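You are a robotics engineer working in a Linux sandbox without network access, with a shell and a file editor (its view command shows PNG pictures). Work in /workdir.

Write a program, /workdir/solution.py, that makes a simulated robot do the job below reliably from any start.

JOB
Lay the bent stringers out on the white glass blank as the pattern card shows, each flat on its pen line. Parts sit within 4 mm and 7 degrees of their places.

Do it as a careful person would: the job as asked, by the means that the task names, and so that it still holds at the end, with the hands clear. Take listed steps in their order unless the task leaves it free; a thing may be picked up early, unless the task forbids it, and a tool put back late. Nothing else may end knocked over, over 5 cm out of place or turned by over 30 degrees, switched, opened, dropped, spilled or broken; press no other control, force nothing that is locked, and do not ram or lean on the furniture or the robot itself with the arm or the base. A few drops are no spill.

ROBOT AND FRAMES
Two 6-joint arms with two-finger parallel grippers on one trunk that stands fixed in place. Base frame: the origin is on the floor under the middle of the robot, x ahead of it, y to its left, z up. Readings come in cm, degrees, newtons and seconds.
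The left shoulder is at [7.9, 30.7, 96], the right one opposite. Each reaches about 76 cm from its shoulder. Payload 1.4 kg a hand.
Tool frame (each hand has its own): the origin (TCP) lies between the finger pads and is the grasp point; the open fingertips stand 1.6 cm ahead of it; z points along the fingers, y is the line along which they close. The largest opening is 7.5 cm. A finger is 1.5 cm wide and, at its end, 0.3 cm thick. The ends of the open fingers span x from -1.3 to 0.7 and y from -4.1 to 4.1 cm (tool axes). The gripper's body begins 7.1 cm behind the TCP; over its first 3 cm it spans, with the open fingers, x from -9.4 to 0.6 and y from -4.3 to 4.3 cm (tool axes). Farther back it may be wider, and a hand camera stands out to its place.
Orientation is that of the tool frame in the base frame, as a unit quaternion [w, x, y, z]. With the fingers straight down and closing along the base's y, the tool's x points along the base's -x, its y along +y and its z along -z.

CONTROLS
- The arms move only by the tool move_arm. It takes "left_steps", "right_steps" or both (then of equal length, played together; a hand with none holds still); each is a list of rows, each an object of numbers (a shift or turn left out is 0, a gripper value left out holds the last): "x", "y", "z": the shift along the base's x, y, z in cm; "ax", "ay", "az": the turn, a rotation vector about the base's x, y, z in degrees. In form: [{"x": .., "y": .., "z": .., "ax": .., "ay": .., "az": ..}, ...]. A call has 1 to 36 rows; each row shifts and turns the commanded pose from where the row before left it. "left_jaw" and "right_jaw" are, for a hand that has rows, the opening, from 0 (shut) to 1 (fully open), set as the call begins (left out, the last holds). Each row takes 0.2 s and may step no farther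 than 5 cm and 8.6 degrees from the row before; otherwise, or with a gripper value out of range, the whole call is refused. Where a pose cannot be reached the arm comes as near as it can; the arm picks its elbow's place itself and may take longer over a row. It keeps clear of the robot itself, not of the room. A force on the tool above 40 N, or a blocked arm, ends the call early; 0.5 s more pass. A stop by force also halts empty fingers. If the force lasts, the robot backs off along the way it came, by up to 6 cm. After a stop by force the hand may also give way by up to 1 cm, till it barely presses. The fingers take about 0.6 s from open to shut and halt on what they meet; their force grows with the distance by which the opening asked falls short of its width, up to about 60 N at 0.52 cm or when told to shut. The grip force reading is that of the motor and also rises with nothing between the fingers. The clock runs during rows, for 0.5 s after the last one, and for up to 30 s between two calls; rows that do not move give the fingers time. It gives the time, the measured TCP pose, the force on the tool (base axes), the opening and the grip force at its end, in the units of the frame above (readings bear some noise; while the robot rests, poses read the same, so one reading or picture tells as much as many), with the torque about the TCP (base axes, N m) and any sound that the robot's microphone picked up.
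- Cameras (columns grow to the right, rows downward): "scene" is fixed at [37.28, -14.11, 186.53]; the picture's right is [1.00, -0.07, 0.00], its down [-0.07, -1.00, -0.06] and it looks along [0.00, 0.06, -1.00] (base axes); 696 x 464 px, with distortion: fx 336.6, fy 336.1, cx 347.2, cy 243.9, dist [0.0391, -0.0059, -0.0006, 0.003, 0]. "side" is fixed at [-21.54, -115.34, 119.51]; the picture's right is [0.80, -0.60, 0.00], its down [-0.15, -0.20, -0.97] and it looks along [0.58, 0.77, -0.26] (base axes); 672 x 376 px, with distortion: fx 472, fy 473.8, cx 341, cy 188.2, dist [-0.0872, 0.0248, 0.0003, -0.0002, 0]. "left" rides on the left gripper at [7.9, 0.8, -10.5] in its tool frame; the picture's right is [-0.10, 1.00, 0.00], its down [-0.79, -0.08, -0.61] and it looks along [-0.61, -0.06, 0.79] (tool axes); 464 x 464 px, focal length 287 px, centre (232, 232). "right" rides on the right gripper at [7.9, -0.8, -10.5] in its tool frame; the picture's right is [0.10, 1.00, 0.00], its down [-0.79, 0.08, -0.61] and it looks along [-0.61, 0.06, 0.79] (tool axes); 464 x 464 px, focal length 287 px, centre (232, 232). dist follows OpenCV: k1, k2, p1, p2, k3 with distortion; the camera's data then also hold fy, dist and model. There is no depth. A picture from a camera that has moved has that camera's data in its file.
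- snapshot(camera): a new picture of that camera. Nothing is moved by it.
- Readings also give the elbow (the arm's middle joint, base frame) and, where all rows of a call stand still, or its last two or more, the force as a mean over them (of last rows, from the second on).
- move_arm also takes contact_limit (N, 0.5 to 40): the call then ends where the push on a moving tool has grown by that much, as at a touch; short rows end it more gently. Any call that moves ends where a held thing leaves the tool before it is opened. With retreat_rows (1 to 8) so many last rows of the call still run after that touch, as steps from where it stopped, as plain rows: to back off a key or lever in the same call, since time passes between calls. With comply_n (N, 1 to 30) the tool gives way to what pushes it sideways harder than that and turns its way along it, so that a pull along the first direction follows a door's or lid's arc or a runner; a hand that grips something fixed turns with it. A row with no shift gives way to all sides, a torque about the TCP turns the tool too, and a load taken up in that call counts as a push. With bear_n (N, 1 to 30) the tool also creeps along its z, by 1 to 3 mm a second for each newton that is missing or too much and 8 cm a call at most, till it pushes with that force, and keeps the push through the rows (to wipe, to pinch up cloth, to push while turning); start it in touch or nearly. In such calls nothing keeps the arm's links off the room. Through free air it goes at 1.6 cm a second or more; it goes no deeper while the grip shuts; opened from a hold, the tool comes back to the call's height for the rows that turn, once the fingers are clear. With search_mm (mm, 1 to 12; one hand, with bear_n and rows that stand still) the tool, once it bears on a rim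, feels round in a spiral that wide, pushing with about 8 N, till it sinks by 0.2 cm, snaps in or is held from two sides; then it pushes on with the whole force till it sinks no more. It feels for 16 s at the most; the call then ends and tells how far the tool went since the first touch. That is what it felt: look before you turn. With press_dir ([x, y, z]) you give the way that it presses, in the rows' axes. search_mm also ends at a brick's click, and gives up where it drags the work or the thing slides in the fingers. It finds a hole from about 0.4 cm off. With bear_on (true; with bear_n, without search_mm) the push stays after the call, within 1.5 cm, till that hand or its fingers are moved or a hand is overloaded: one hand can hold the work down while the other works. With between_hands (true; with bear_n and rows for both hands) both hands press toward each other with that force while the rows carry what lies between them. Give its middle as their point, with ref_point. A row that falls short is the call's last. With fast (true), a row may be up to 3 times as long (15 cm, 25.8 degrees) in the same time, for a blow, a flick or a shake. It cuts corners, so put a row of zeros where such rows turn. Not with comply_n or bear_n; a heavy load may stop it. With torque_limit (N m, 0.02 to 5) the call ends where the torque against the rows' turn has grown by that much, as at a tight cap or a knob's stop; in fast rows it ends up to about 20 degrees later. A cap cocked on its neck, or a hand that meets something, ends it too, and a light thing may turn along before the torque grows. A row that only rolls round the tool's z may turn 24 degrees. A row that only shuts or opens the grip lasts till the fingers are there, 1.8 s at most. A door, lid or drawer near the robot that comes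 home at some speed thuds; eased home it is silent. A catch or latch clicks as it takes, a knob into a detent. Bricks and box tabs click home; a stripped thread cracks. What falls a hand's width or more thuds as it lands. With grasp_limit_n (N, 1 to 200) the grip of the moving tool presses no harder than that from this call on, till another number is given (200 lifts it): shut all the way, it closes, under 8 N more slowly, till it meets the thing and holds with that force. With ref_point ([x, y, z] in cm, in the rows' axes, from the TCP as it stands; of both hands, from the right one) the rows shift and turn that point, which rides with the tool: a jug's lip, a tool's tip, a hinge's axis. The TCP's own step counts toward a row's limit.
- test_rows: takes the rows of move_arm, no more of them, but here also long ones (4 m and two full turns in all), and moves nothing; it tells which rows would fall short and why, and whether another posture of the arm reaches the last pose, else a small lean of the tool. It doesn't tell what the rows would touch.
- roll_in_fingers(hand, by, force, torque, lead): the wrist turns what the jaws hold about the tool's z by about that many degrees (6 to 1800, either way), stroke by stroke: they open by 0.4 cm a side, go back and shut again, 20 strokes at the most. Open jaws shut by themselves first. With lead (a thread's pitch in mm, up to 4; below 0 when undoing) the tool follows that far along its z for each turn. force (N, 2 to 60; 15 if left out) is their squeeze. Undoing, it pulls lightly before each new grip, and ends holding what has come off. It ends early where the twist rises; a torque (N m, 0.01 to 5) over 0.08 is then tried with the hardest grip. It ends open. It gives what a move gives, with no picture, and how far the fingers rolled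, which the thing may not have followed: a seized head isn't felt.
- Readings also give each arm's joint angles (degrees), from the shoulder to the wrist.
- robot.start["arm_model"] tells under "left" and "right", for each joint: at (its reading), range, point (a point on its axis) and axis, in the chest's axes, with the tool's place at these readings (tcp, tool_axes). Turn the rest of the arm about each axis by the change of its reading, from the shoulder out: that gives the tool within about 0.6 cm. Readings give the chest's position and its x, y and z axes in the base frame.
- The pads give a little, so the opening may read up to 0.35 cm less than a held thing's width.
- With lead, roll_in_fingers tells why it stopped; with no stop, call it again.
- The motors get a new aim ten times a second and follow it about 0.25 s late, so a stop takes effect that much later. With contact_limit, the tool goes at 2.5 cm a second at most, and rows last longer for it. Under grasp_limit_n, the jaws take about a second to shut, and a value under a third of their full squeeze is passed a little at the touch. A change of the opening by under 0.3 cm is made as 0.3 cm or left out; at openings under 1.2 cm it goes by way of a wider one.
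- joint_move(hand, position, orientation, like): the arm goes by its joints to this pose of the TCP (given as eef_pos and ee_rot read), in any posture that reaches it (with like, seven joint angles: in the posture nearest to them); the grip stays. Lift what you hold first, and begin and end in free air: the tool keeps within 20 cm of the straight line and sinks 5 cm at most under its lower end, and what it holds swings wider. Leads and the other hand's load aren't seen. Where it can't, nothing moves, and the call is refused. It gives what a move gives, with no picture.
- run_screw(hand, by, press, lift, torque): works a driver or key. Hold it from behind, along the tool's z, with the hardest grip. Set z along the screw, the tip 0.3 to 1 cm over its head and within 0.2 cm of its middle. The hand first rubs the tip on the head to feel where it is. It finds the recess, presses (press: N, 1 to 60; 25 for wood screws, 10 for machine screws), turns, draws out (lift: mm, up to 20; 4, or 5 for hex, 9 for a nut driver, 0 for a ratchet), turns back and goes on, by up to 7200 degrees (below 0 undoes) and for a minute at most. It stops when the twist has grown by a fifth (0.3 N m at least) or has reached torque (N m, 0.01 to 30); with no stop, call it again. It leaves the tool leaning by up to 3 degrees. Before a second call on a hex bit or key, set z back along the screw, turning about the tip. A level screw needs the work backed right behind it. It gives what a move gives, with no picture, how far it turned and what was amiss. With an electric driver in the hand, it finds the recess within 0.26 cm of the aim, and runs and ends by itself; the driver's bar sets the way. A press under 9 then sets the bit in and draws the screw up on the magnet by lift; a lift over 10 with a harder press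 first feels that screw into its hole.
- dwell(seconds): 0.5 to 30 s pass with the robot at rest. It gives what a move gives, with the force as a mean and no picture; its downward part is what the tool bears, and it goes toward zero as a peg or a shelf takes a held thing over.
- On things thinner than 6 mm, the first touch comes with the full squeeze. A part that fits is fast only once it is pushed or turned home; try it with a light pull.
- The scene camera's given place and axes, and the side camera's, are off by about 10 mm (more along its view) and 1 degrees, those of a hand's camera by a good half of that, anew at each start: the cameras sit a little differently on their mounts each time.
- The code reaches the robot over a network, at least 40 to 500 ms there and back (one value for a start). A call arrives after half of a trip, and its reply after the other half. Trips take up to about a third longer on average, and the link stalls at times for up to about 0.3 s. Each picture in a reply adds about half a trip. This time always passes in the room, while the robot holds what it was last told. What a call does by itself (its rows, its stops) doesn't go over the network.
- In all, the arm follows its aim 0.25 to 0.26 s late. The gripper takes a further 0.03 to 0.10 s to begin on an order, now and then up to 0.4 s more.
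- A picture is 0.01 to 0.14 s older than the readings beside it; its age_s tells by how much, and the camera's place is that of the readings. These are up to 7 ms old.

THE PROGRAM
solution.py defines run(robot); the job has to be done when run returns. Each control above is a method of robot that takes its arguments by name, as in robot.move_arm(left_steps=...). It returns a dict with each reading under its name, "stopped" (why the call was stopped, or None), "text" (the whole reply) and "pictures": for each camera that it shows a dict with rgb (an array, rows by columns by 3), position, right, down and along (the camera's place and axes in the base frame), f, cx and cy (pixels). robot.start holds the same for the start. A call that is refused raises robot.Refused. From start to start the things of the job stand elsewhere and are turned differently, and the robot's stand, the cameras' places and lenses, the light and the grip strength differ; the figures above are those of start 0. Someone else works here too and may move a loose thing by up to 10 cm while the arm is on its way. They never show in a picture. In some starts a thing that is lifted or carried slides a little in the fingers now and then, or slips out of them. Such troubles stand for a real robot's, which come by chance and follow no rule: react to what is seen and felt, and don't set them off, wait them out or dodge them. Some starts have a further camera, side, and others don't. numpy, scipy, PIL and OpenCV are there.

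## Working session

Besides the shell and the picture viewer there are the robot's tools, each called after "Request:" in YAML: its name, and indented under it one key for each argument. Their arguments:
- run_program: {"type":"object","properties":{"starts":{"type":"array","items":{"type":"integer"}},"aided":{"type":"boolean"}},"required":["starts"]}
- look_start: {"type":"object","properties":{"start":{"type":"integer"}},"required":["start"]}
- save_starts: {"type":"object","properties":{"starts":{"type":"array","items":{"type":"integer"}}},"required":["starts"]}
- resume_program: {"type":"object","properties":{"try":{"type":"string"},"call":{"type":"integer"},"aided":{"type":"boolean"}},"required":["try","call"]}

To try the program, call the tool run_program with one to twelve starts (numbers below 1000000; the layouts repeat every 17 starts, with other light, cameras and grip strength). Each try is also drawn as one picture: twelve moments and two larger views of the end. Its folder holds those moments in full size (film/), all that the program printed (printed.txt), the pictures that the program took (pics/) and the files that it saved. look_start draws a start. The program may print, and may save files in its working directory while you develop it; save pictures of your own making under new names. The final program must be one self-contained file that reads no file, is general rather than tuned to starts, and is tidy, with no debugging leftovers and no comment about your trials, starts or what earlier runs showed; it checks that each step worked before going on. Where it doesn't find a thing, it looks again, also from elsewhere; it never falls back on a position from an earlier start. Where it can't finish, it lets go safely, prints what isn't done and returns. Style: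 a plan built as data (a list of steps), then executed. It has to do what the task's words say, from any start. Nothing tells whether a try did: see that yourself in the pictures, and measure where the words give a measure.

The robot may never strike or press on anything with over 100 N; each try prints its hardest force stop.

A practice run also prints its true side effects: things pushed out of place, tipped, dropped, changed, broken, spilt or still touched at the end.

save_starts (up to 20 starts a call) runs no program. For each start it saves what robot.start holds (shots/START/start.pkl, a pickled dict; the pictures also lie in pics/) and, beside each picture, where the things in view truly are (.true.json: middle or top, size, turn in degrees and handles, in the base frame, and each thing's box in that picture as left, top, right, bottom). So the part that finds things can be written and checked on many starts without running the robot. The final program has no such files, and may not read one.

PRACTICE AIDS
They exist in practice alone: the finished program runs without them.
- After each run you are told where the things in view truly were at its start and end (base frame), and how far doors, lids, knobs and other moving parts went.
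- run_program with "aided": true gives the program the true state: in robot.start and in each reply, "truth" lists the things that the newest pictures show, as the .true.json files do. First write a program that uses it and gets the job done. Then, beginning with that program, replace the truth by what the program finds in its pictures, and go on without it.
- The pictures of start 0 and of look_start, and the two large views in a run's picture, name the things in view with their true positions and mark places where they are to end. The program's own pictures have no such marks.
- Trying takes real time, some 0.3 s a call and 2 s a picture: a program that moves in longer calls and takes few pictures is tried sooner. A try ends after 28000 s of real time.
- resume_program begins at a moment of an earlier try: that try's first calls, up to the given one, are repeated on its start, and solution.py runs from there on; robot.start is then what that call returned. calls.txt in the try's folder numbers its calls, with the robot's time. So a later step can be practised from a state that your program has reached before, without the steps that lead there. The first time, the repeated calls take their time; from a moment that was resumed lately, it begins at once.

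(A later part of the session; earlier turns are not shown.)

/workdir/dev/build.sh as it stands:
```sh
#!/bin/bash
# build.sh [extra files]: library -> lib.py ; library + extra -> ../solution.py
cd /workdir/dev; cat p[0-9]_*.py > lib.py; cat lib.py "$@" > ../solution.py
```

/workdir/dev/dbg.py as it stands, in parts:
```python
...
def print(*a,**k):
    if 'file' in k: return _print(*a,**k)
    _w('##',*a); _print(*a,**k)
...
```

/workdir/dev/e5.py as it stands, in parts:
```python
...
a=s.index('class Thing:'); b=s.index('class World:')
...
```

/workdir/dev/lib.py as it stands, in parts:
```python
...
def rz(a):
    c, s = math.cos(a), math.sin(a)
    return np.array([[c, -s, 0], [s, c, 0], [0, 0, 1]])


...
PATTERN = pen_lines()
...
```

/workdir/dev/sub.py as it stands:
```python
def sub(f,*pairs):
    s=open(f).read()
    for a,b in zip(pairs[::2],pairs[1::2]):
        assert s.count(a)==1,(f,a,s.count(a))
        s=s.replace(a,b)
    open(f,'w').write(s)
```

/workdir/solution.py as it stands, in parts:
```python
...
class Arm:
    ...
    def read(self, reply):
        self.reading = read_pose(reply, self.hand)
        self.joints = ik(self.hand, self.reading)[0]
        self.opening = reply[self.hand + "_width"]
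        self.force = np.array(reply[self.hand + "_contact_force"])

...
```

```bash
cd /workdir/dev; cat p7_job.py
```

```text
# ------------------------------------------------------------------ the job

# Where a hand looks from: ahead of and outward from the middle of a place, and from which direction (degrees).
SURVEY = [(0, -5, 0), (0, 8, -70), (-7, 14, -35), (8, 14, 20), (-6, 28, 0), (7, 27, -90), (-11, 38, 35), (-3, 46, -30),
          (10, 44, 10), (15, 33, 50), (17, 18, -20), (3, 30, 80), (-12, 22, -80), (-10, 3, -40), (11, 0, -45)]
OVERVIEW = [(ahead, out, turn) for out in (4, 22, 40) for ahead, turn in ((-6, 0), (4, -45))]
CLOSE_LOOK = [(0, 0, 0), (1, -1, -75), (-1, 1, 75), (0, 0, -35)]
WIDE_LOOK = [(6, 6, 10), (5, -6, -70), (-6, -6, -20), (-5, 6, 70), (0, 0, 40), (0, 0, -45)]
BLANK_LOOK = [(-3, 3, 20), (4, 4, -25), (0, 1, -80)]
# Shift and turn (degrees) up to which a part counts as laid: at first, when laid often, and with the blank aside.
GOOD, FAIR, ROUGH = (0.24, 4.0), (0.32, 5.5), (0.7, 9.0)
# How far a part may have turned and shifted since it was last seen: loose, just laid, and in the fingers.
LOOSE = (0.03, 0.03, 0.08, 0.35, 0.35, 0.05)
LAID = (0.005, 0.005, 0.08, 0.3, 0.3, 0.02)
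HELD = (0.2, 0.08, 0.015, 0.35, 0.04, 0.08)
SQUEEZE, SURE, MOST_PARKINGS = 18.0, 0.7, 14


class Moved(Trouble):
    """The blank or a slab does not show where it is thought to be."""

    def __init__(self, name):
        super().__init__(f"the {name if name == 'blank' else name + ' slab'} is not where it was")
        self.name = name


class Job:
    """What the robot knows of the work, and the steps that do it."""

    def __init__(self, robot):
        self.robot = robot
        self.world = World({hand: inv(read_pose(robot.start, hand)) @ View(robot.start["pictures"][hand]).T
                            for hand in SIDE})
        self.arms = {hand: Arm(robot, self.world, hand) for hand in SIDE}
        self.parts, self.misses, self.snags, self.tries, self.parkings = [], [], [], [0] * len(PATTERN), 0
        self.relief = self.blank = self.home = self.unseen = self.held = None
        self.poses, self.just_sought, self.checked, self.surveys = {}, set(), False, 0

    # What is known

    def line(self, target):
        """Where the rod's middle belongs for one of the pattern's lines."""
        return apply(self.blank, PATTERN[target][1] + (0, 0, ROD))

    def aside(self):
        far, angle = gap(self.blank, self.home)
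        return far > 2.5 or angle > 12

    def laid(self, limit=None):
        """The parts that lie on their lines, by line."""
        limits = [limit or (ROUGH if self.aside() else GOOD if tries < 3 else FAIR) for tries in self.tries]
        return {target: part for target, (kind, _) in enumerate(PATTERN) for part in self.parts
                if part.kind == kind and not part.stale and math.dist(part.T[:3, 3], self.line(target).mean(0)) < 1.2
                and np.all(np.less(misfit(part, self.line(target)), limits[target]))}

    def free_lines(self):
        laid = self.laid()
        return [target for target in range(len(PATTERN)) if target not in laid]

    def loose(self):
        """The parts that are still wanted for a line and have not been given up."""
        laid, wanted = self.laid().values(), [PATTERN[target][0] for target in self.free_lines()]
        return [part for part in self.parts if part not in laid and part.kind in wanted
                and len(self.misses_at(part)) < (6 if part.merit > SURE else 2)]

    def lacking(self, kind):
        known = sum(part.kind == kind and part.merit > SURE and len(self.misses_at(part)) < 3 for part in self.parts)
        return known < sum(k == kind for k, _ in PATTERN)

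    def pinned(self, part):
        """Whether the part reaches under the blank, or has lifted it from where it lies."""
        P = apply(inv(self.blank), part.points())
        under = abs(P[:, :2]).max(1) < BLANK_HALF - 0.15
        return (under.any() and P[under, 2].max() < -0.35
                or any(kind == part.kind and math.dist(at, part.T[:2, 3]) < 2 for kind, at in self.snags))

    def off_blank(self, P):
        return min(beyond_blank(B, P).min() for B in (self.blank, self.home))

    def in_the_way(self, part):
        """Whether the part lies on the blank, or where the blank is to go back to."""
        return self.off_blank(part.points()) < 0.3 and not self.pinned(part)

    def others(self, part):
        return [other for other in self.parts if other is not part]

    def misses_at(self, part):
        return [tool for kind, tool in self.misses
                if kind == part.kind and line_distance(tool[:2, 3], part.line()[:, :2]) < 2]

    def carrier(self, part):
        """The name of the blank or slab that a part wholly lies on, or None."""
        for name, T in self.poses.items():
            P = apply(inv(T), part.line())
            if abs(P[:, :2]).max() < BLANK_HALF and P[:, 2].max() > -0.35:
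                return name
        return None

    def follow_things(self):
        """Takes over the blank's and slabs' poses from the world's model; the parts that lie on them go along."""
        now = {name: self.world.pose(name) for name in MOVABLE}
        for part, name in zip(self.parts, map(self.carrier, self.parts)):
            if name:
                part.T = now[name] @ inv(self.poses[name]) @ part.T
        self.poses, self.blank = now, now["blank"]

    # Looking

    def use(self, hand):
        """The arm, once the other one is out of its way."""
        for arm in self.arms.values():
            if arm.hand != hand and gap(arm.tool(), arm.rest)[0] > 4:
                arm.travel(arm.rest, JAW)
        return self.arms[hand]

    def tour(self, hand, middle, stations, distance):
        """Pictures from stations round a place."""
        arm, views = self.use(hand), []
        for ahead, out, azimuth in stations:
            target = np.r_[middle[:2] + (ahead, SIDE[hand] * out), TABLE + 1]
            T = arm.look_pose(target, distance, SIDE[hand] * math.radians(azimuth))
            if T is not None:
                with contextlib.suppress(FellShort):
                    arm.travel(T, JAW)
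                    views.append(arm.picture())
        return views

    def both_tour(self, middle, stations, distance):
        away_first = sorted(SIDE, key=lambda hand: -gap(self.arms[hand].tool(), self.arms[hand].rest)[0])
        return [view for hand in away_first for view in self.tour(hand, middle, stations, distance)]

    def locate(self, view):
        """Works out where a view was taken from, and follows small shifts of things; gives how their edges fit."""
        rods, P = [part.line() for part in self.parts], apply(self.blank, PEN[0])
        bare = np.all([line_distance(P, line) > 0.45 for line in rods] + [np.ones(len(P))], 0)
        self.world.things["blank"].pen = [a[bare] for a in PEN]
        fix = self.world.locate(view, TRIALS, rods)
        note("locate", view, fix)
        if not any(astray(*fix.fit[name], 60, 0.5) for name in MOVABLE):
            self.world.learn(fix)
            self.follow_things()
        return fix.fit

    def look(self, arm, at_blank=False):
        """A located picture from where the arm stands; the arm is aimed by it from then on."""
        view = arm.picture()
        fit, due = self.locate(view)["blank"]
        if at_blank and (astray(fit, due) or astray(fit, due, 12, 0.15)):
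            raise Moved("blank")
        arm.error = view.T @ inv(self.world.mount(arm.hand)) @ inv(self.world.tool(arm.hand, view.joints))
        self.relief = Relief(self.world)
        mark_rods(view, self.relief)
        note("look", view)
        return view

    def take_in(self, views, middle, reach):
        """Brings what is known of the parts within a rectangle into line with the located views."""
        self.relief, laid = Relief(self.world), self.laid().values()
        for view in views:
            mark_rods(view, self.relief)

        def inside(part):
            return np.all(abs(part.T[:2, 3] - middle[:2]) < reach)

        def borne_out(part):
            legs, against = (part.fit(views, spread=LAID) if part in laid else part.fit(views)).support(views)
            return against < 0.2 * legs.sum() + 0.3 and (part not in laid or legs.sum() > 2)

        kept = [part for part in self.parts if not inside(part) or not part.stale and borne_out(part)]
        found = find_parts(views, self.relief, middle[:2] - reach - 5, middle[:2] + reach + 5,
                           [part for part in kept if not part.stale])
        self.parts = found + [old for old in kept if not old.stale or not any(
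            new.kind == old.kind and gap(new.T, old.T)[0] < 2.5 for new in found)]
        for part in self.parts:
            part.fresh = inside(part) and np.max(reach) < 7
        for part in found:
            part.stale = part.merit < SURE and not part.fresh
        note("parts", self, views)

    def study(self, views, middle, reach):
        """Makes sure that the blank and the slabs lie where they did, and takes in what the views show."""
        fits = [self.locate(view) for view in views]
        for name in MOVABLE:
            if fits and name not in self.just_sought and astray(*np.sum([fit[name] for fit in fits], 0), 100):
                raise Moved(name)
        self.take_in(views, middle, np.array(reach))

    def seek(self, part):
        """Looks closely where a part was, and farther round if it has gone."""
        middle, hand = part.T[:3, 3], "left" if part.T[1, 3] > 0 else "right"
        self.study(self.tour(hand, middle, CLOSE_LOOK, 20), middle, 5)
        if any(other.kind == part.kind and other.fresh for other in self.loose()):
            return
        if part.merit < SURE:
            self.misses.append((part.kind, pose(None, part.line()[1])))
        elif self.lacking(part.kind):
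            self.study(self.tour(hand, middle, WIDE_LOOK, 25), middle, 13)

    def find(self, name, guess, reach):
        """Finds the blank or a slab anew, within some cm of a guess, and looks over what lies on and round it."""
        middle = guess[:3, 3]
        views = self.tour(name, middle, WIDE_LOOK, 27) if name in SIDE else self.both_tour(middle, BLANK_LOOK, 27)
        for view in views:
            self.world.hide_robot(view, 3)
        T, score = refine_search(self.world, name, views, guess, (reach, reach), np.linspace(-3, 3, 15) * reach)
        note("find", name, T[:3, 3], score)
        if score > 0.45:
            self.world.move(name, T)
            self.follow_things()
        elif name == "blank":
            raise Moved(name)
        for view in views + views:
            self.locate(view)
        self.just_sought.add(name)
        self.study(views, self.poses[name][:3, 3], 14)

    # Planning the moves

    def moves_to_lines(self, grasps, free, others):
        """For each free line the best move that lays the part on it, or first turns it face up, or None."""
        if not ways_to_lie(grasps.part, self.line(free[0])):
            return [self.turning_move(grasps, others)] * len(free)
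        moves = []
        for target in free:
            goals = [goal for goal in ways_to_lie(grasps.part, self.line(target))
                     if all(goal.distance(other) > 0.7 or self.pinned(other) for other in others)]
            for goal in goals:
                goal.target = target
            moves.append(grasps.best(goals, others))
        return moves

    def free_places(self, part, others, off_blank, count):
        def allowed(P):
            return ((not off_blank or self.off_blank(P) > 2)
                    and all(line_distance(P[:, :2], other.line()[:, :2]).min() > 1.6 for other in others))

        return parking_places(part, self.relief, allowed, count)

    def turning_move(self, grasps, others):
        """The best move that stands a part on one leg, so that it falls over onto its other face."""
        goals = [tipped(goal, STANDING) for goal in self.free_places(tipped(grasps.part, np.pi), others, True, 300)]
        move = grasps.best(goals, others, downward=0.3, spare=1.3) if self.parkings < MOST_PARKINGS else None
        return move and move._replace(cost=move.cost - 4)

    def parking_move(self, grasps, free):
        """The best move that sets a part down out of the way, where it can be taken again for a free line."""
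        part, others, moves = grasps.part, self.others(grasps.part), []
        clearing, laid = self.in_the_way(part), list(self.laid().values())
        for goal in self.free_places(part, others, clearing or self.aside(), 150):
            move = grasps.best([goal], others)
            onward = move and cheapest(self.moves_to_lines(Grasps(goal, others, self.relief, []), free, laid))
            if onward or move and clearing:
                moves.append(move._replace(cost=move.cost + (onward.cost if onward else 10) + 3))
                if len(moves) == 15:
                    break
        return cheapest(moves)

    def lateness(self, part):
        """What speaks for leaving a part till later: others lie on it, it is in nobody's way, or it is doubtful."""
        heights = [other.height_over(part) for other in self.others(part) if not self.pinned(other)]
        return (sum(np.interp(h, (-0.1, 0.15), (0, 12)) for h in heights if h is not None)
                + 6 * (not self.in_the_way(part)) + self.doubt(part))

    def doubt(self, part):
        return 40 * max(0, SURE - part.merit) + 2 * len(self.misses_at(part))

    def next_move(self):
        """The move to make next, or None if no known part can be brought nearer to its place."""
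        self.relief, laid, options = Relief(self.world), self.laid(), []
        for kind in SHAPES:
            free = [t for t, (k, _) in enumerate(PATTERN) if k == kind and t not in laid and self.tries[t] < 8]
            loose = [part for part in self.loose() if part.kind == kind and not self.pinned(part)]
            if free and loose:
                grasps = [Grasps(part, self.others(part), self.relief, self.misses_at(part)) for part in loose]
                table = [self.moves_to_lines(g, free, self.others(g.part)) for g in grasps]
                costs = np.array([[(move.cost if move else 12) + self.doubt(part)
                                   - 4 * (misfit(part, self.line(t))[0] < 1.5)
                                   for t, move in zip(free, moves)] for part, moves in zip(loose, table)])
                options += [(self.lateness(loose[i]) + min(costs[i, j], 5.5), grasps[i], table[i][j], table[i], free)
                            for i, j in zip(*linear_sum_assignment(costs))]
        for _, grasps, move, moves, free in sorted(options, key=lambda option: option[0]):
            if move is None or move.cost > 5:
                move, unhindered = cheapest(moves), cheapest(self.moves_to_lines(grasps, free, list(laid.values())))
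                awkward = not unhindered or unhindered.cost > 5
                if self.parkings < MOST_PARKINGS and (awkward or not move and self.in_the_way(grasps.part)):
                    move = cheapest([move, self.parking_move(grasps, free)])
< truncated lines 289-323 >
....75 and not part.fresh:
            part.T, part.stale = planned, True
            raise Trouble(f"the {part.kind} stringer is not where it was")
        if share < 0.5:
            part.T = planned
        tool, pinch = (part.T @ inv(planned) @ T for T in (move.tool, move.grip))
        self.misses.append((part.kind, tool))
        for other in self.others(part):
            height = other.height_over(part)
            other.stale |= height is not None and height > -0.1 and not self.pinned(other)
            other.fresh = False
        part.stale, self.checked, self.just_sought = True, False, set()
        arm.jaws(move.opening)
        arm.slide(raised(tool, 1.4))
        arm.settle(raised(tool, 1.2), 0.2, 2)
        if move.pressed:
            arm.touch_down(tool)
        else:
            arm.nudge(tool, 0.6)
            arm.settle(tool, 0.15, 3)
        arm.jaws(0, SQUEEZE)
        note("shut", arm, tool)
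        self.check_hold(arm, part)
        along = (inv(pinch) @ arm.tool() @ inv(tool) @ pinch)[0, 3]
        grip, pinch = inv(tool) @ pinch @ pose(None, (-along, 0, 0)) @ inv(pinch) @ part.T, inv(tool) @ pinch
        arm.load, self.held = apply(grip, part.shape), (arm, part, grip)
        arm.slide(raised(tool, 1.5), 0.5, still=0)
        self.check_free(arm, part)
        arm.slide(arm.cleared(raised(tool, HOVER), 0), still=0)
        self.check_hold(arm, part)
        self.misses.pop()
        return grip, pinch

    def lay_pose(self, arm, goal, grip, planned):
        """The tool's pose that holds the part just over its goal, as level as the arm can."""
        for share in (1, 0.6, 0.3, 0):
            R = between(planned, goal.T @ inv(grip), share)[:3, :3]
            lack = goal.T[:3, :3] @ (R @ grip[:3, :3]).T
            R = rz(math.atan2(lack[1, 0] - lack[0, 1], lack[0, 0] + lack[1, 1])) @ R
            T = pose(R, goal.T[:3, 3] - R @ grip[:3, 3])
            lowest = np.vstack([apply(T, fingertips(LET_GO)), apply(T @ grip, goal.shape) - (0, 0, ROD)])
            T = raised(T, DROP - ROD - (apply(inv(goal.T), lowest)[:, 2] * np.sign(goal.T[2, 2])).min())
            if ik(arm.hand, arm.aim(T))[1] > 0.22 and R[2, 2] < -0.6 and arm.room([T], LET_GO)[0] > 0:
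                break
        return T

    def place(self, arm, move, grip, pinch):
        """Carries the held part over its goal, aims by what the camera shows, lets it go and sees how it lies."""
        part, goal, before = move.part, move.goal, self.blank
        planned, on_blank = goal.T @ inv(grip), inv(before) @ goal.T
        T = self.lay_pose(arm, goal, grip, planned)
        arm.travel(arm.cleared(raised(T, HOVER), 0), onward=raised(T, 2.0))
        for attempt in range(5):
            self.check_hold(arm, part)
            part.T = arm.tool() @ grip
            view = self.look(arm, goal.target is not None)
            part.T = arm.tool() @ grip
            share = part.track(view, np.multiply(HELD, 0.4 if attempt else 1), arm.tool() @ pinch)
            if share < 0.6:
                part.T = arm.tool() @ grip
                share = part.track(view, np.multiply(HELD, 2.5), arm.tool() @ pinch)
            if share > 0.5:
                grip = inv(arm.tool()) @ part.T
            if goal.target is not None:
                goal.T = self.blank @ on_blank
            T = self.lay_pose(arm, goal, grip, planned)
            off = (arm.tool() @ grip - T @ grip)[:3, 3]
            note("hover", arm, share, off, gap(arm.tool(), T), grip)
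            allowed = 0.4 if goal.target is None else 0.12 + 0.02 * attempt
            if np.linalg.norm(off[:2]) < allowed and off[2] < 0.2 and gap(arm.tool(), T)[1] < 2.5 or attempt == 4:
                break
            if off[2] > 0.8:
                arm.nudge(raised(T, 0.4))
            arm.settle(T, 0.08, 3)
        arm.jaws(LET_GO, SQUEEZE)
        arm.load, self.held, part.T = arm.load[:0], None, goal.T
        above = arm.cleared(raised(T, HOVER))
        arm.nudge(raised(arm.tool(), 1.2), 0.5, still=0)
        arm.slide(above, still=0)
        arm.jaws(self.open_up(arm, above))
        view = self.look(arm)
        share = part.track(view, LOOSE if goal.target is None else LAID, pose(None, part.T[:3, 3]))
        part.stale, part.fresh, part.merit = share < 0.7, False, 1.0
        note("laid", self, move, share)

    def topple(self, arm, move, grip):
        """Stands the held part on one leg, leaning past upright, and lets it fall over."""
        T = raised(move.goal.T @ inv(grip), 0.2)
        arm.travel(arm.cleared(raised(T, HOVER), 0), onward=raised(T, 1.0))
        self.check_hold(arm, move.part)
        arm.settle(T, 0.15, 3)
        note("topple", arm.force, gap(arm.tool(), T), T[:3, 2], move.goal.line())
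        arm.jaws(3.5)
        arm.load, self.held, move.part.T = arm.load[:0], None, tipped(move.goal, -STANDING).T
        arm.slide(raised(T, HOVER))

    def transfer(self, move):
        arm = self.use(move.hand)
        grip, pinch = self.pick(arm, move)
        if move.goal.target is None:
            self.parkings += 1
        else:
            self.tries[move.goal.target] += 1
        if abs(move.goal.T[2, 2]) < 0.5:
            self.topple(arm, move, grip)
        else:
            self.place(arm, move, grip, pinch)

    def let_go(self):
        """Sets down what the fingers hold, opens them and lifts them clear."""
        if self.held:
            (arm, part, grip), self.held = self.held, None
            part.T, low = arm.tool() @ grip, np.vstack([underside(LET_GO, 0.3), arm.load])
            if arm.opening > 0.1:
                arm.slide(raised(arm.tool(), 0.3 - headroom(arm.tool()[None], low, self.relief)[0]))
            part.T = raised(part.T, self.relief.height(part.points()).max() + ROD - part.T[2, 3])
        for arm in self.arms.values():
            arm.load = arm.load[:0]
            if arm.opening < LET_GO - 0.2:
                arm.jaws(LET_GO, SQUEEZE)
            if gap(arm.cleared(arm.tool()), arm.tool())[0] > 0.6:
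                arm.slide(arm.cleared(arm.tool()), 1.0)

    def attempt(self, action, *details):
        """Does something; after a trouble it lets go, finds the blank again if need be, and tells so."""
        try:
            return action(*details)
        except Exception as trouble:
            print("Trouble:", trouble)
            try:
                self.let_go()
                if isinstance(trouble, Moved):
                    aside = self.aside()
                    self.find(trouble.name, self.poses[trouble.name], 12)
                    self.home = self.home if aside else self.blank
            except Exception as further:
                print("Trouble:", further)
            return False

    def advance(self):
        """Makes the next move, or takes the look that it needs; tells whether nothing is left to do."""
        move = self.next_move()
        for part in self.loose():
            if part.stale and (not move or part is move.part or self.in_the_way(part)):
                self.seek(part)
                return False
        if move:
            self.transfer(move)
        return not move

    # Moving the blank

    def aside_pose(self):
        """The place for the blank that bares the most of what it has hidden so far, or None."""
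        (x, y, _), turn, options = self.home[:3, 3], heading(self.blank), []
        loose = np.vstack([part.points() for part in self.loose() if part.merit > SURE] + [np.zeros(3)])
        wanted = np.vstack([part.points() for part in self.loose()] + [apply(self.home, blank_grid(2.0))])
        for dx, dy in itertools.product(np.arange(-12, 5, 1.5), np.arange(-33, 34, 1.5)):
            B = planar(x + dx, y + dy, turn, TABLE + 1.5)
            corners, bared = apply(B, blank_grid(5)), (beyond_blank(B, self.unseen) > 1.5).sum()
            on_card = apply(inv(self.relief.card), corners)
            if (bared > 5 and corners[:, 0].min() > BEAM[1, 0] + 0.5 and beyond_blank(B, loose).min() > 0.5
                    and not ((on_card[:, 0] > -1.5) & (abs(on_card[:, 1]) < CARD_HALF + 2)).any()):
                pitches = [hold_pitch(hand, (self.blank, B), self.relief.card) for hand in SIDE]
                if None not in pitches:
                    effort = 150 * sum(map(abs, pitches)) + 2 * abs(dx) + 0.1 * abs(dy)
                    options.append((bared + (beyond_blank(B, wanted) > 1.5).sum() - effort, x + dx, y + dy))
        resting = (resting_blank(x, y, turn, self.relief) for _, x, y in sorted(options, reverse=True)[:80])
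        return next((B for B, firm in resting if firm), None)

    def carry_blank(self, goal):
        """Squeezes the blank between both hands, lifts it and sets it down at the goal."""
        pitches = {arm: hold_pitch(hand, (self.blank, goal), self.relief.card) or 0.0
                   for hand, arm in self.arms.items()}
        self.stand_aside()
        for arm, pitch in pitches.items():
            arm.travel(raised(blank_hold(self.blank, arm.hand, pitch, 1.0), 4), JAW)
        for arm in pitches:
            self.look(arm, at_blank=True)
        start, self.checked, self.snags, self.misses = self.blank, False, [], []
        shares = np.linspace(0, 1, int(gap(start, goal)[0] / 3) + 2)
        way = [low_pose(between(start, goal, share), self.relief) for share in (0, *shares, 1)]
        clasp, at, doubt = Clasp(pitches, self.relief), start, 7
        try:
            clasp.squeeze(start)
            for B in way:
                clasp.carry(B)
                at = B
            clasp.release(goal)
            doubt = 3
        except Trouble as trouble:
            print("Trouble:", trouble)
            goal = resting_blank(*at[:2, 3], heading(at), self.relief)[0]
        slide({arm: raised(arm.reading, 4) for arm in pitches}, 1.0)
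        self.find("blank", goal, doubt)

    # The steps of the plan; each tells whether it worked

    def stand_aside(self):
        self.let_go()
        for arm in self.arms.values():
            arm.travel(arm.rest, JAW)
        return True

    def find_bench(self):
        """Finds the blank and the two slabs roughly, in the fixed camera's picture or else in the hands'."""
        layout = find_layout([View(self.robot.snapshot(camera="scene")["pictures"]["scene"])])
        if layout is None:
            views = self.both_tour(IN_FRONT, OVERVIEW, 32)
            for view in views:
                self.world.hide_robot(view, 22)
            layout = find_layout(views)
        for name, (x, y, turn) in zip(("left", "blank", "right"), layout or ()):
            T = planar(x, y, turn - np.pi / 2, TABLE + (0.85 if name == "blank" else SLAB_THICK))
            self.world.put(name, blank_at(T, pen=False) if name == "blank" else slab_at(T))
        return layout is not None

    def survey(self):
        """Looks over the whole table, and works out where everything is."""
        views = self.both_tour(self.world.middle(), SURVEY, 26)
        build_world(self.world, views)
        self.follow_things()
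        self.home, self.unseen = self.blank, apply(self.blank, blank_grid(1.0))
        self.take_in(views, self.world.middle() + (2.5, 0), np.array([19.5, 49]))
        return bool(self.parts)

    def lay_out(self):
        """Lays all the parts that are known and free on their lines."""
        return any(self.attempt(self.advance) for _ in range(60))

    def look_closely(self):
        """Looks closely at the parts for which there was no move, and lays out what can then be taken."""
        for part in self.loose():
            if not self.pinned(part):
                self.seek(part)
        return self.lay_out()

    def look_again(self):
        """If lines are free, and not for want of pinned parts, looks over the table anew and lays out what shows."""
        if not self.free_lines() or len(self.unseen) and any(map(self.pinned, self.parts)):
            return True
        self.surveys += 1
        stations = [(ahead + 2 * (-1) ** self.surveys, out + 2, -azimuth) for ahead, out, azimuth in SURVEY]
        self.study(self.both_tour(self.world.middle(), stations, 24), self.world.middle() + (2.5, 0), (19.5, 49))
        return self.lay_out()

    def uncover(self):
        """While lines are bare, sets the blank aside and lays out what lay under it."""
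        for _ in range(3):
            hidden = any(map(self.pinned, self.parts)) or any(map(self.lacking, SHAPES))
            self.unseen = np.vstack([self.unseen] + [part.points() for part in self.loose() if self.pinned(part)])
            goal = self.aside_pose() if hidden and len(self.laid(ROUGH)) < len(PATTERN) else None
            if goal is None:
                break
            self.carry_blank(goal)
            self.study(self.both_tour(self.home[:3, 3], WIDE_LOOK[:4], 24), self.home[:3, 3], 14)
            self.lay_out()
            self.unseen = self.unseen[beyond_blank(self.blank, self.unseen) < 1.5]
        return not self.aside() or len(self.laid(ROUGH)) == len(PATTERN) or self.look_again()

    def put_back(self):
        """Returns the blank to where it lay; if it must go aside again, it is to bare what it hid this time."""
        if self.aside():
            near = apply(self.home, blank_grid(0.5, BLANK_HALF + 4))
            self.unseen = np.vstack([apply(self.home, blank_grid(1.0)), near[beyond_blank(self.blank, near) < 1.5]])
            self.carry_blank(planar(*self.home[:2, 3], heading(self.home), TABLE + MAT_THICK + BLANK_THICK))
        return not self.aside()

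    def check(self):
        """Looks at the laid parts from all sides, and sets right those that are off."""
        if not self.checked:
            self.study(self.both_tour(self.blank[:3, 3], BLANK_LOOK, 22), self.blank[:3, 3], 13)
            self.checked = True
            note("check", self)
        return self.lay_out()

    def done(self):
        return self.checked and not self.aside() and not self.free_lines()


PREPARE = [("move the hands aside", Job.stand_aside),
           ("find the blank and the slabs", Job.find_bench),
           ("survey the table", Job.survey)]
WORK = [("lay the stringers out", Job.lay_out),
        ("look closely at stringers that are left", Job.look_closely),
        ("look again for missing stringers", Job.look_again),
        ("fetch stringers from under the blank", Job.uncover),
        ("put the blank back", Job.put_back),
        ("check the pattern", Job.check)]
PLAN = PREPARE + 5 * WORK


def run(robot):
    job = Job(robot)
    for name, step in PLAN:
        if job.done():
            break
        note("STEP", name)
        if not any(job.attempt(step, job) for _ in range(3)):
            print("Not done:", name)
            if (name, step) in PREPARE:
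                break
    job.attempt(job.stand_aside)
    note("end", job)
    if job.blank is not None:
        for target in job.free_lines():
            print(f"Not done: one of the {PATTERN[target][0]} lines has no stringer on it")
```

```bash
cd /workdir/dev; export OMP_NUM_THREADS=1 OPENBLAS_NUM_THREADS=1; sed -n 285,325p p7_job.py; sed -n 1,40p p0_kin.py; ./build.sh dbg.py; python3 -c "import ast;ast.parse(open('../solution.py').read())"; grep -c inject ../solution.py; cat chk.py; cat lg.sh
```

```text
                move, unhindered = cheapest(moves), cheapest(self.moves_to_lines(grasps, free, list(laid.values())))
                awkward = not unhindered or unhindered.cost > 5
                if self.parkings < MOST_PARKINGS and (awkward or not move and self.in_the_way(grasps.part)):
                    move = cheapest([move, self.parking_move(grasps, free)])
            if move:
                return move
        return None

    # Moving one part

    def open_up(self, arm, T):
        """The opening that gives the camera the best view and still has room."""
        return JAW if arm.room([T])[0] > 1 else 3.5

    def check_hold(self, arm, part):
        if not 0.1 < arm.opening < 0.34:
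            raise Trouble(f"the fingers do not hold the {part.kind} stringer; they are {arm.opening:.2f} cm apart")

    def check_free(self, arm, part):
        """Makes sure that the blank has not come up with a part that lay at its foot."""
        P = apply(inv(self.blank), part.points())
        if ((abs(P[:, :2]).max(1) < BLANK_HALF + 2) & (P[:, 2] < -0.2)).any():
            expected = inv(self.blank) @ arm.tool()
            self.snags.append((part.kind, part.T[:2, 3].copy()))
            self.look(arm, at_blank=True)
            note("free", gap(expected, inv(self.blank) @ arm.tool()))
            if gap(expected, inv(self.blank) @ arm.tool())[0] > 0.42:
                raise Moved("blank")
            self.snags.pop()

    def pick(self, arm, move):
        """Pinches the part and lifts it; gives its pose in the tool and the frame of the pinch."""
        part, planned = move.part, move.part.T
        above = arm.cleared(raised(move.tool, HOVER))
        arm.travel(above, self.open_up(arm, above))
        view = self.look(arm)
        share = part.track(view, LOOSE, pose(None, part.T[:3, 3]))
        note("pick", self, move, share, gap(planned, part.T))
        if share < 0.75 and not part.fresh:
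            part.T, part.stale = planned, True
            raise Trouble(f"the {part.kind} stringer is not where it was")
"""Lays the bent stringers on the pen lines of the glass blank.

The hand cameras survey the table. The edges of the blank, slabs, mat and card tell where each picture was truly
taken from, and so how far the soft arms are off their readings. The stringers are found in 3D from several views.
Each is pinched across a leg, carried over its line, aimed by the camera, let go and measured. If the blank lies on
stringers, both hands set it aside and put it back afterwards. Lengths are in cm, and angles in radians unless told.
"""
import contextlib
import itertools
import math
from collections import namedtuple

import cv2
import numpy as np
from scipy.optimize import linear_sum_assignment, linprog
from scipy.spatial import cKDTree
from scipy.spatial.transform import Rotation


def note(*a):
    pass


# ---------------------------------------------------------------- geometry


def rot(v):
    return cv2.Rodrigues(np.asarray(v, float))[0]


def rotvec(R):
    return Rotation.from_matrix(R).as_rotvec()


def rx(a):
    c, s = math.cos(a), math.sin(a)
    return np.array([[1, 0, 0], [0, c, -s], [0, s, c]])


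def ry(a):
0
"""chk.py 'bx by bt, x y t, ...' : true misfit (cm/deg) of each listed part"""
import sys; from lib import *
def chk(s):
    A=[np.array(a.split(),float) for a in s.split(',')]; b=A[0]; best=None
    for q in (0,90):
        C=np.array([(l.min(0)+l.max(0))[:2]/2 for _,l in PATTERN])@rz(np.radians(b[2]+q))[:2,:2].T+b[:2]
        D=np.linalg.norm(np.array(A[1:])[:,None,:2]-C,axis=2); i,j=linear_sum_assignment(D)
        if best is None or D[i,j].sum()<best[0].sum(): best=D[i,j],j,(np.array(A[1:])[:,:2]-C[j]).mean(0)
    t=[abs((a[2]-b[2]+45)%90-45) for a in A[1:]]
    print(len(t),'max %.2f cm %.0f deg |'%(best[0].max(),max(t)),' '.join(f'{k}:{d:.2f}' for k,d in sorted(zip(best[1],best[0]))),'mean',best[2].round(2))
for s in sys.argv[1:]: chk(s)
#!/bin/bash
# lg.sh run... : short log
for r in "$@"; do echo "== $r"; f=/workdir/runs/$r/debug.txt; echo "picks $(grep -c PICK $f) looks $(grep -c PARTS $f) hovers $(grep -c hover $f) weak $(grep -c weak $f)"; grep -B2 "##" $f | grep -v "^--\|STEP\|hover\|laid\|\] blank" | sed 's/the force on the tool.*//; s/ t=.*//; s/Trouble: the //; s/fingers do not hold the//; s/ stringer; they are//' | cut -c1-140; grep "CHECK\|END\|find \|short" $f | cut -c1-190; done
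```

```bash
cd /workdir/dev; python3 - <<'E'
from sub import sub
sub('p0_kin.py', '''Each is pinched across a leg, carried over its line, aimed by the camera, let go and measured. If the blank lies on
stringers, both hands set it aside and put it back afterwards. Lengths are in cm, and angles in radians unless told.
''', '''Each is pinched across a leg, carried over its line, aimed by the camera, let go and measured; a hook that lies face
down is first toppled onto its other face. If the blank lies on stringers, both hands set it aside and put it back
afterwards. Lengths are in cm, and angles in radians unless told.
''')
E
./build.sh dbg.py; awk 'length>120' p[0-9]_*.py
```

```text
(no output)
```

Request:
run_program:
  starts: [95,10,87,94]

```text
start 95: the program ran to its end; ended at 1078 s after 601 calls; force stops 0; side effects: none; picture: runs/038_start95/film.png
truly, at the start (base frame, cm): white glass blank middle [42.8, -11.5, 74.7], turned -18.0 degrees; long corner stringer middle [47.2, 2.3, 74.2], turned 2.0 degrees; long corner stringer middle [46.3, -5.4, 75.2], turned 151.0 degrees; long corner stringer middle [37.9, 6.4, 74.1], turned 40.0 degrees; long corner stringer middle [53.2, 21.9, 75.8], turned -47.0 degrees; hook stringer middle [38.8, 10.7, 75.8], turned -91.0 degrees; hook stringer middle [46.8, 10.5, 75.8], turned -91.0 degrees; short corner stringer middle [52.8, -57.1, 74.1], turned -108.0 degrees; short corner stringer middle [39.6, -29.0, 74.9], turned 119.0 degrees; short corner stringer middle [34.3, -22.6, 74.2], turned 11.0 degrees; short corner stringer middle [51.1, -33.2, 75.8], turned -47.0 degrees; square loop stringer middle [31.6, -49.9, 74.6], turned -140.0 degrees; zigzag stringer middle [46.6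, -44.7, 75.8], turned -92.0 degrees; zigzag stringer middle [51.4, -44.8, 75.8], turned -92.0 degrees; ribbed cooling slab middle [43.2, -39.6, 74.8], turned -92.0 degrees; ribbed cooling slab middle [44.7, 17.4, 74.8], turned -92.0 degrees
truly, at the end (base frame, cm): white glass blank middle [42.4, -11.2, 74.5], turned -19.0 degrees; long corner stringer middle [46.7, -20.0, 74.9], turned -109.0 degrees; long corner stringer middle [33.6, -15.4, 74.9], turned 161.0 degrees; long corner stringer middle [51.3, -7.0, 74.9], turned -20.0 degrees; long corner stringer middle [38.0, -2.5, 74.9], turned 71.0 degrees; hook stringer middle [41.2, -11.9, 74.9], turned -109.0 degrees; hook stringer middle [43.4, -10.7, 74.9], turned 71.0 degrees; short corner stringer middle [32.0, -16.2, 74.9], turned 162.0 degrees; short corner stringer middle [52.6, -6.1, 74.9], turned -19.0 degrees; short corner stringer middle [37.5, -0.7, 74.9], turned 71.0 degrees; short corner stringer middle [47.5, -21.7, 74.9], turned -109.0 degrees; square loop stringer middle [39.8, -18.7, 74.9], turned -109.0 degrees; square loop stringer middle [45.1, -3.6, 74.9], turned 70.0 degrees; zigzag stringer middle [49.2, -13.6, 74.9], turned -19.0 degrees; zigzag stringer middle [35.5, -8.8, 74.9], turned 161.0 degrees; yellow pane middle [34.0, 67.5, 80.2], turned -180.0 degrees

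start 10: the program ran to its end; ended at 1102 s after 625 calls; force stops 0; side effects: none; picture: runs/038_start10/film.png
truly, at the start (base frame, cm): white glass blank middle [42.8, -11.5, 74.7], turned -18.0 degrees; long corner stringer middle [47.2, 2.3, 74.2], turned 2.0 degrees; long corner stringer middle [46.3, -5.4, 75.2], turned 151.0 degrees; long corner stringer middle [37.9, 6.4, 74.1], turned 40.0 degrees; long corner stringer middle [53.2, 21.9, 75.8], turned -47.0 degrees; hook stringer middle [38.8, 10.7, 75.8], turned -91.0 degrees; hook stringer middle [46.8, 10.5, 75.8], turned -91.0 degrees; short corner stringer middle [52.8, -57.1, 74.1], turned -108.0 degrees; short corner stringer middle [39.6, -29.0, 74.9], turned 119.0 degrees; short corner stringer middle [34.3, -22.6, 74.2], turned 11.0 degrees; short corner stringer middle [51.1, -33.2, 75.8], turned -47.0 degrees; square loop stringer middle [31.6, -49.9, 74.6], turned -140.0 degrees; zigzag stringer middle [46.6, -44.7, 75.8], turned -92.0 degrees; zigzag stringer middle [51.4, -44.8, 75.8], turned -92.0 degrees; ribbed cooling slab middle [43.2, -39.6, 74.8], turned -92.0 degrees; ribbed cooling slab middle [44.7, 17.4, 74.8], turned -92.0 degrees
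truly, at the end (base frame, cm): white glass blank middle [42.8, -11.3, 74.5], turned -19.0 degrees; long corner stringer middle [47.1, -20.2, 74.9], turned -109.0 degrees; long corner stringer middle [33.9, -15.5, 74.9], turned 162.0 degrees; long corner stringer middle [51.8, -6.8, 74.9], turned -18.0 degrees; long corner stringer middle [38.4, -2.4, 74.9], turned 71.0 degrees; hook stringer middle [41.8, -11.8, 74.9], turned -108.0 degrees; hook stringer middle [43.8, -10.8, 74.9], turned 71.0 degrees; short corner stringer middle [32.4, -16.5, 74.9], turned 162.0 degrees; short corner stringer middle [52.9, -6.4, 74.9], turned -18.0 degrees; short corner stringer middle [37.7, -0.9, 74.9], turned 71.0 degrees; short corner stringer middle [47.9, -21.7, 74.9], turned -109.0 degrees; square loop stringer middle [40.1, -18.9, 74.9], turned -108.0 degrees; square loop stringer middle [45.4, -3.8, 74.9], turned 71.0 degrees; zigzag stringer middle [35.9, -9.1, 74.9], turned 162.0 degrees; zigzag stringer middle [49.4, -13.6, 74.9], turned -19.0 degrees; yellow pane middle [34.0, 67.5, 80.2], turned -180.0 degrees

start 87: the program ran to its end; ended at 2039 s after 954 calls; force stops 0; side effects: none; picture: runs/038_start87/film.png
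truly, at the start (base frame, cm): white glass blank middle [49.2, 0.0, 74.6], turned -5.0 degrees; long corner stringer middle [56.7, 32.3, 75.8], turned 177.0 degrees; long corner stringer middle [53.4, 39.4, 75.0], turned 134.0 degrees; long corner stringer middle [59.0, 30.4, 75.8], turned -52.0 degrees; hook stringer middle [43.6, 20.6, 75.8], turned -97.0 degrees; hook stringer middle [51.6, 19.6, 75.8], turned -97.0 degrees; short corner stringer middle [35.6, -24.1, 75.1], turned 6.0 degrees; short corner stringer middle [41.4, -32.2, 75.4], turned -92.0 degrees; short corner stringer middle [54.5, -27.3, 75.8], turned -55.0 degrees; square loop stringer middle [53.4, -15.2, 74.3], turned -157.0 degrees; square loop stringer middle [57.4, -14.8, 74.4], turned -176.0 degrees; zigzag stringer middle [48.4, -38.0, 75.8], turned -100.0 degrees; zigzag stringer middle [53.1, -38.8, 75.8], turned -100.0 degrees; matchbox middle [43.0, 65.0, 74.9], turned -20.0 degrees; yellow pane middle [34.0, 77.5, 80.2], turned -180.0 degrees; ribbed cooling slab middle [45.8, -32.5, 74.8], turned -100.0 degrees
truly, at the end (base frame, cm): white glass blank middle [49.0, 0.4, 74.5], turned -4.0 degrees; long corner stringer middle [55.4, -7.1, 74.9], turned -94.0 degrees; long corner stringer middle [41.6, -6.0, 74.9], turned 177.0 degrees; long corner stringer middle [42.4, 7.9, 74.9], turned 85.0 degrees; long corner stringer middle [56.5, 6.8, 74.9], turned -5.0 degrees; hook stringer middle [48.1, -0.6, 74.9], turned -95.0 degrees; hook stringer middle [49.8, 1.2, 74.9], turned 85.0 degrees; short corner stringer middle [57.7, 7.9, 74.9], turned -4.0 degrees; short corner stringer middle [56.5, -8.3, 74.9], turned -94.0 degrees; short corner stringer middle [40.4, -7.1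, 74.9], turned 177.0 degrees; short corner stringer middle [41.4, 9.1, 74.9], turned 86.0 degrees; square loop stringer middle [49.5, 8.6, 74.9], turned 86.0 degrees; square loop stringer middle [48.4, -7.7, 74.9], turned -95.0 degrees; zigzag stringer middle [41.9, 0.9, 74.9], turned 175.0 degrees; zigzag stringer middle [56.3, 0.1, 74.9], turned -5.0 degrees; ribbed cooling slab middle [45.8, -32.4, 74.8], turned -100.0 degrees
Trouble: the fingers do not hold the red stringer; they are 0.00 cm apart

start 94: the program ran to its end; ended at 1110 s after 615 calls; force stops 0; side effects: none; picture: runs/038_start94/film.png
truly, at the start (base frame, cm): white glass blank middle [38.9, -17.0, 74.6], turned 1.0 degrees; long corner stringer middle [55.8, 21.1, 74.9], turned -33.0 degrees; long corner stringer middle [45.9, -15.8, 75.1], turned -74.0 degrees; long corner stringer middle [50.6, 18.5, 75.8], turned -56.0 degrees; hook stringer middle [34.4, 10.0, 75.8], turned -101.0 degrees; hook stringer middle [42.3, 8.4, 75.8], turned -101.0 degrees; short corner stringer middle [51.9, -15.1, 74.3], turned 60.0 degrees; short corner stringer middle [52.7, -12.4, 74.3], turned 5.0 degrees; short corner stringer middle [47.0, -3.7, 74.3], turned 26.0 degrees; short corner stringer middle [53.0, -36.7, 75.8], turned -43.0 degrees; square loop stringer middle [33.5, -32.6, 74.6], turned -149.0 degrees; square loop stringer middle [41.8, -31.3, 74.8], turned 127.0 degrees; zigzag stringer middle [49.1, -48.4, 75.8], turned -88.0 degrees; zigzag stringer middle [53.9, -48.3, 75.8], turned -88.0 degrees; matchbox middle [38.0, 55.0, 74.9], turned -20.0 degrees; yellow pane middle [29.0, 67.5, 80.2], turned -180.0 degrees
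truly, at the end (base frame, cm): white glass blank middle [39.1, -17.7, 74.5], turned 1.0 degrees; long corner stringer middle [45.8, -10.6, 74.9], turned 3.0 degrees; long corner stringer middle [32.1, -24.7, 74.9], turned -89.0 degrees; long corner stringer middle [46.0, -24.7, 74.9], turned -90.0 degrees; long corner stringer middle [32.0, -10.9, 74.9], turned 92.0 degrees; hook stringer middle [39.9, -16.7, 74.9], turned 90.0 degrees; hook stringer middle [38.2, -18.7, 74.9], turned -89.0 degrees; short corner stringer middle [31.0, -26.0, 74.9], turned -180.0 degrees; short corner stringer middle [47.4, -25.9, 74.9], turned 1.0 degrees; short corner stringer middle [47.2, -9.4, 74.9], turned 0.0 degrees; short corner stringer middle [30.9, -9.7, 74.9], turned 91.0 degrees; square loop stringer middle [39.2, -25.8, 74.9], turned -89.0 degrees; square loop stringer middle [39.0, -9.6, 74.9], turned 91.0 degrees; zigzag stringer middle [46.3, -17.5, 74.9], turned 1.0 degrees; zigzag stringer middle [31.8, -17.9, 74.9], turned 180.0 degrees; yellow pane middle [29.0, 67.5, 80.2], turned -180.0 degrees
```

```bash
cd /workdir/dev; export OMP_NUM_THREADS=1 OPENBLAS_NUM_THREADS=1
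cat > chk2.py <<'E'
"""chk2.py < text with 'truly, at the end' lines"""
import sys,re
from lib import *
def chk(b,A):
    best=None
    for q in (0,90):
        C=np.array([(l.min(0)+l.max(0))[:2]/2 for _,l in PATTERN])@rz(np.radians(b[3]+q))[:2,:2].T+b[:2]
        D=np.linalg.norm(A[:,None,:2]-C,axis=2); i,j=linear_sum_assignment(D)
        if best is None or D[i,j].sum()<best[0].sum(): best=D[i,j],j
    t=[abs((a[3]-b[3]+45)%90-45) for a in A]
    print(len(t),'max %.2f cm %.0f deg z %s|'%(best[0].max(),max(t),set(A[:,2])),' '.join(f'{k}:{d:.2f}' for k,d in sorted(zip(best[1],best[0]))))
for line in sys.stdin:
    it=re.findall(r'([a-z ]+) middle \[([-\d.]+), ([-\d.]+), ([-\d.]+)\], turned ([-\d.]+)',line)
    if not it: continue
    b=[np.array(i[1:],float) for i in it if 'blank' in i[0]][0]
    chk(b,np.array([i[1:] for i in it if 'stringer' in i[0]],float))
E
python3 chk.py "42.4 -11.2 -19,46.7 -20.0 -109,33.6 -15.4 161,51.3 -7.0 -20,38.0 -2.5 71,41.2 -11.9 -109,43.4 -10.7 71,32.0 -16.2 162,52.6 -6.1 -19,37.5 -0.7 71,47.5 -21.7 -109,39.8 -18.7 -109,45.1 -3.6 70,49.2 -13.6 -19,35.5 -8.8 161" "42.8 -11.3 -19,47.1 -20.2 -109,33.9 -15.5 162,51.8 -6.8 -18,38.4 -2.4 71,41.8 -11.8 -108,43.8 -10.8 71,32.4 -16.5 162,52.9 -6.4 -18,37.7 -0.9 71,47.9 -21.7 -109,40.1 -18.9 -108,45.4 -3.8 71,35.9 -9.1 162,49.4 -13.6 -19" "49.0 0.4 -4,55.4 -7.1 -94,41.6 -6.0 177,42.4 7.9 85,56.5 6.8 -5,48.1 -0.6 -95,49.8 1.2 85,57.7 7.9 -4,56.5 -8.3 -94,40.4 -7.1 177,41.4 9.1 86,49.5 8.6 86,48.4 -7.7 -95,41.9 0.9 175,56.3 0.1 -5" "39.1 -17.7 1,45.8 -10.6 3,32.1 -24.7 -89,46.0 -24.7 -90,32.0 -10.9 92,39.9 -16.7 90,38.2 -18.7 -89,31.0 -26.0 -180,47.4 -25.9 1,47.2 -9.4 0,30.9 -9.7 91,39.2 -25.8 -89,39.0 -9.6 91,46.3 -17.5 1,31.8 -17.9 180"
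./lg.sh 038_start87 038_start95; ls ../runs/038_start95 | head -30
```

```text
14 max 0.22 cm 1 deg | 0:0.14 1:0.22 2:0.21 3:0.20 4:0.17 5:0.09 6:0.11 7:0.08 8:0.09 9:0.19 10:0.11 11:0.16 12:0.10 13:0.06 mean [-0.01 -0.01]
14 max 0.37 cm 1 deg | 0:0.19 1:0.37 2:0.06 3:0.03 4:0.14 5:0.12 6:0.04 7:0.03 8:0.16 9:0.10 10:0.17 11:0.09 12:0.10 13:0.21 mean [-0.05 -0.01]
14 max 0.23 cm 1 deg | 0:0.10 1:0.12 2:0.11 3:0.05 4:0.12 5:0.19 6:0.10 7:0.12 8:0.14 9:0.16 10:0.08 11:0.04 12:0.07 13:0.23 mean [-0.01  0.01]
14 max 0.25 cm 2 deg | 0:0.18 1:0.06 2:0.08 3:0.15 4:0.17 5:0.06 6:0.25 7:0.15 8:0.04 9:0.14 10:0.13 11:0.04 12:0.09 13:0.07 mean [-0.04 -0.02]
== 038_start87
picks 27 looks 11 hovers 71 weak 5
[885] PICK v160 red [40.8 -6.6 75.6] ->5 right cost 0.5 open 1.7 pr False z [-0.01 -0.17 -0.99] share 0.97 moved 0.45 2.1
[890]   shut w 0.00 off [ 0.   -0.15  0.02] F [-0.  0.  0.]
[890] ##  red 0.00 cm apart
[2] STEP find the blank and the slabs
[642] find blank [ 40.12 -23.78  76.3 ] 0.6109097452978359
[756] find blank [48.87  0.47 74.8 ] 0.8779973810725116
[769] CHECK 10 1:0.18/0 3:0.12/0 4:0.15/1 5:0.24/2 6:0.12/0 7:0.17/0 8:0.17/0 9:0.18/1 10:0.10/1 12:0.12/1
[874] CHECK 13 0:0.12/1 1:0.19/0 2:0.15/0 3:0.17/0 4:0.14/1 6:0.12/1 7:0.18/0 8:0.12/0 9:0.23/1 10:0.18/1 11:0.07/0 12:0.12/1 13:0.17/0
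[913] CHECK 13 0:0.13/1 1:0.20/1 2:0.16/0 3:0.15/0 4:0.11/1 6:0.14/0 7:0.16/0 8:0.16/0 9:0.23/1 10:0.13/1 11:0.10/0 12:0.14/1 13:0.20/0
[952] CHECK 14 0:0.14/1 1:0.21/0 2:0.17/0 3:0.14/0 4:0.11/1 5:0.13/1 6:0.13/0 7:0.15/0 8:0.16/0 9:0.23/1 10:0.10/1 11:0.10/0 12:0.14/1 13:0.19/0
[954] END 14 [48.85  0.43 74.92] t=2562
== 038_start95
picks 14 looks 9 hovers 36 weak 1
[2] STEP find the blank and the slabs
[370] find blank [42.41 20.47 76.3 ] 0.7199657397697804
[577] find blank [ 42.41 -11.28  74.8 ] 0.8787807130321994
[590] CHECK 13 0:0.10/1 1:0.23/2 2:0.15/1 3:0.21/0 4:0.16/1 5:0.11/1 6:0.13/1 7:0.06/0 8:0.06/0 9:0.13/0 10:0.08/0 11:0.15/0 12:0.09/0
[601] END 14 [ 42.27 -11.18  74.92] t=1427
calls.txt
debug.txt
end.pkl
film
film.png
job_318.pkl
job_525.pkl
job_577.pkl
job_601.pkl
job_64.pkl
pics
printed.txt
replies.pkl
solution.py
views.pkl
```

```bash
cd /workdir/dev; ./lg.sh 038_start10; grep -n "laid\|CHECK\|END" ../runs/038_start10/debug.txt | cut -c1-200 | tail -24
```

```text
== 038_start10
picks 16 looks 10 hovers 42 weak 3
[2] STEP find the blank and the slabs
[401] find blank [42.16 20.71 76.3 ] 0.72607912231857
[543] find blank [ 42.91 -11.54  74.8 ] 0.8873758518297956
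[556] CHECK 13 0:0.23/1 1:0.22/2 2:0.13/1 3:0.06/0 4:0.19/1 5:0.10/1 6:0.09/0 7:0.12/0 8:0.08/0 9:0.20/1 11:0.10/1 12:0.06/0 13:0.18/2
[623] CHECK 14 0:0.22/1 1:0.22/2 2:0.06/0 3:0.07/0 4:0.19/0 5:0.12/1 6:0.09/0 7:0.11/0 8:0.10/0 9:0.19/1 10:0.08/1 11:0.10/1 12:0.06/0 13:0.17/2
[625] END 14 [ 42.67 -11.33  74.91] t=1453
11:[88]   laid v4 share 0.98 [0.08 0.49] 1
18:[112]   laid v10 share 0.97 [0.07 0.4 ] 2
24:[137]   laid v15 share 0.98 [0.06 0.12] 3
31:[167]   laid v21 share 0.97 [0.08 1.14] 4
36:[187]   laid v25 share 0.97 [0.04 0.03] 5
42:[211]   laid v30 share 0.97 [0.17 0.76] 6
49:[240]   laid v36 share 0.97 [0.22 0.91] 7
54:[261]   laid v40 share 0.97 [0.12 0.29] 8
60:[289]   laid v45 share 0.97 [0.06 0.21] 9
66:[315]   laid v50 share 0.97 [0.12 0.07] 10
71:[335]   laid v54 share 0.98 [0.13 0.19] 11
115:[449]   laid v86 share 0.98 [0.06 0.56] 12
121:[471]   laid v90 share 0.98 [0.33 0.44] 13
126:[492]   laid v94 share 0.98 [0.02 0.15] 14
163:[556] CHECK 13 0:0.23/1 1:0.22/2 2:0.13/1 3:0.06/0 4:0.19/1 5:0.10/1 6:0.09/0 7:0.12/0 8:0.08/0 9:0.20/1 11:0.10/1 12:0.06/0 13:0.18/2
168:[577]   laid v112 share 0.97 [0.09 0.59] 13
174:[610]   laid v120 share 0.98 [0.05 0.2 ] 14
182:[623] CHECK 14 0:0.22/1 1:0.22/2 2:0.06/0 3:0.07/0 4:0.19/0 5:0.12/1 6:0.09/0 7:0.11/0 8:0.10/0 9:0.19/1 10:0.08/1 11:0.10/1 12:0.06/0 13:0.17/2
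183:[625] END 14 [ 42.67 -11.33  74.91] t=1453
```

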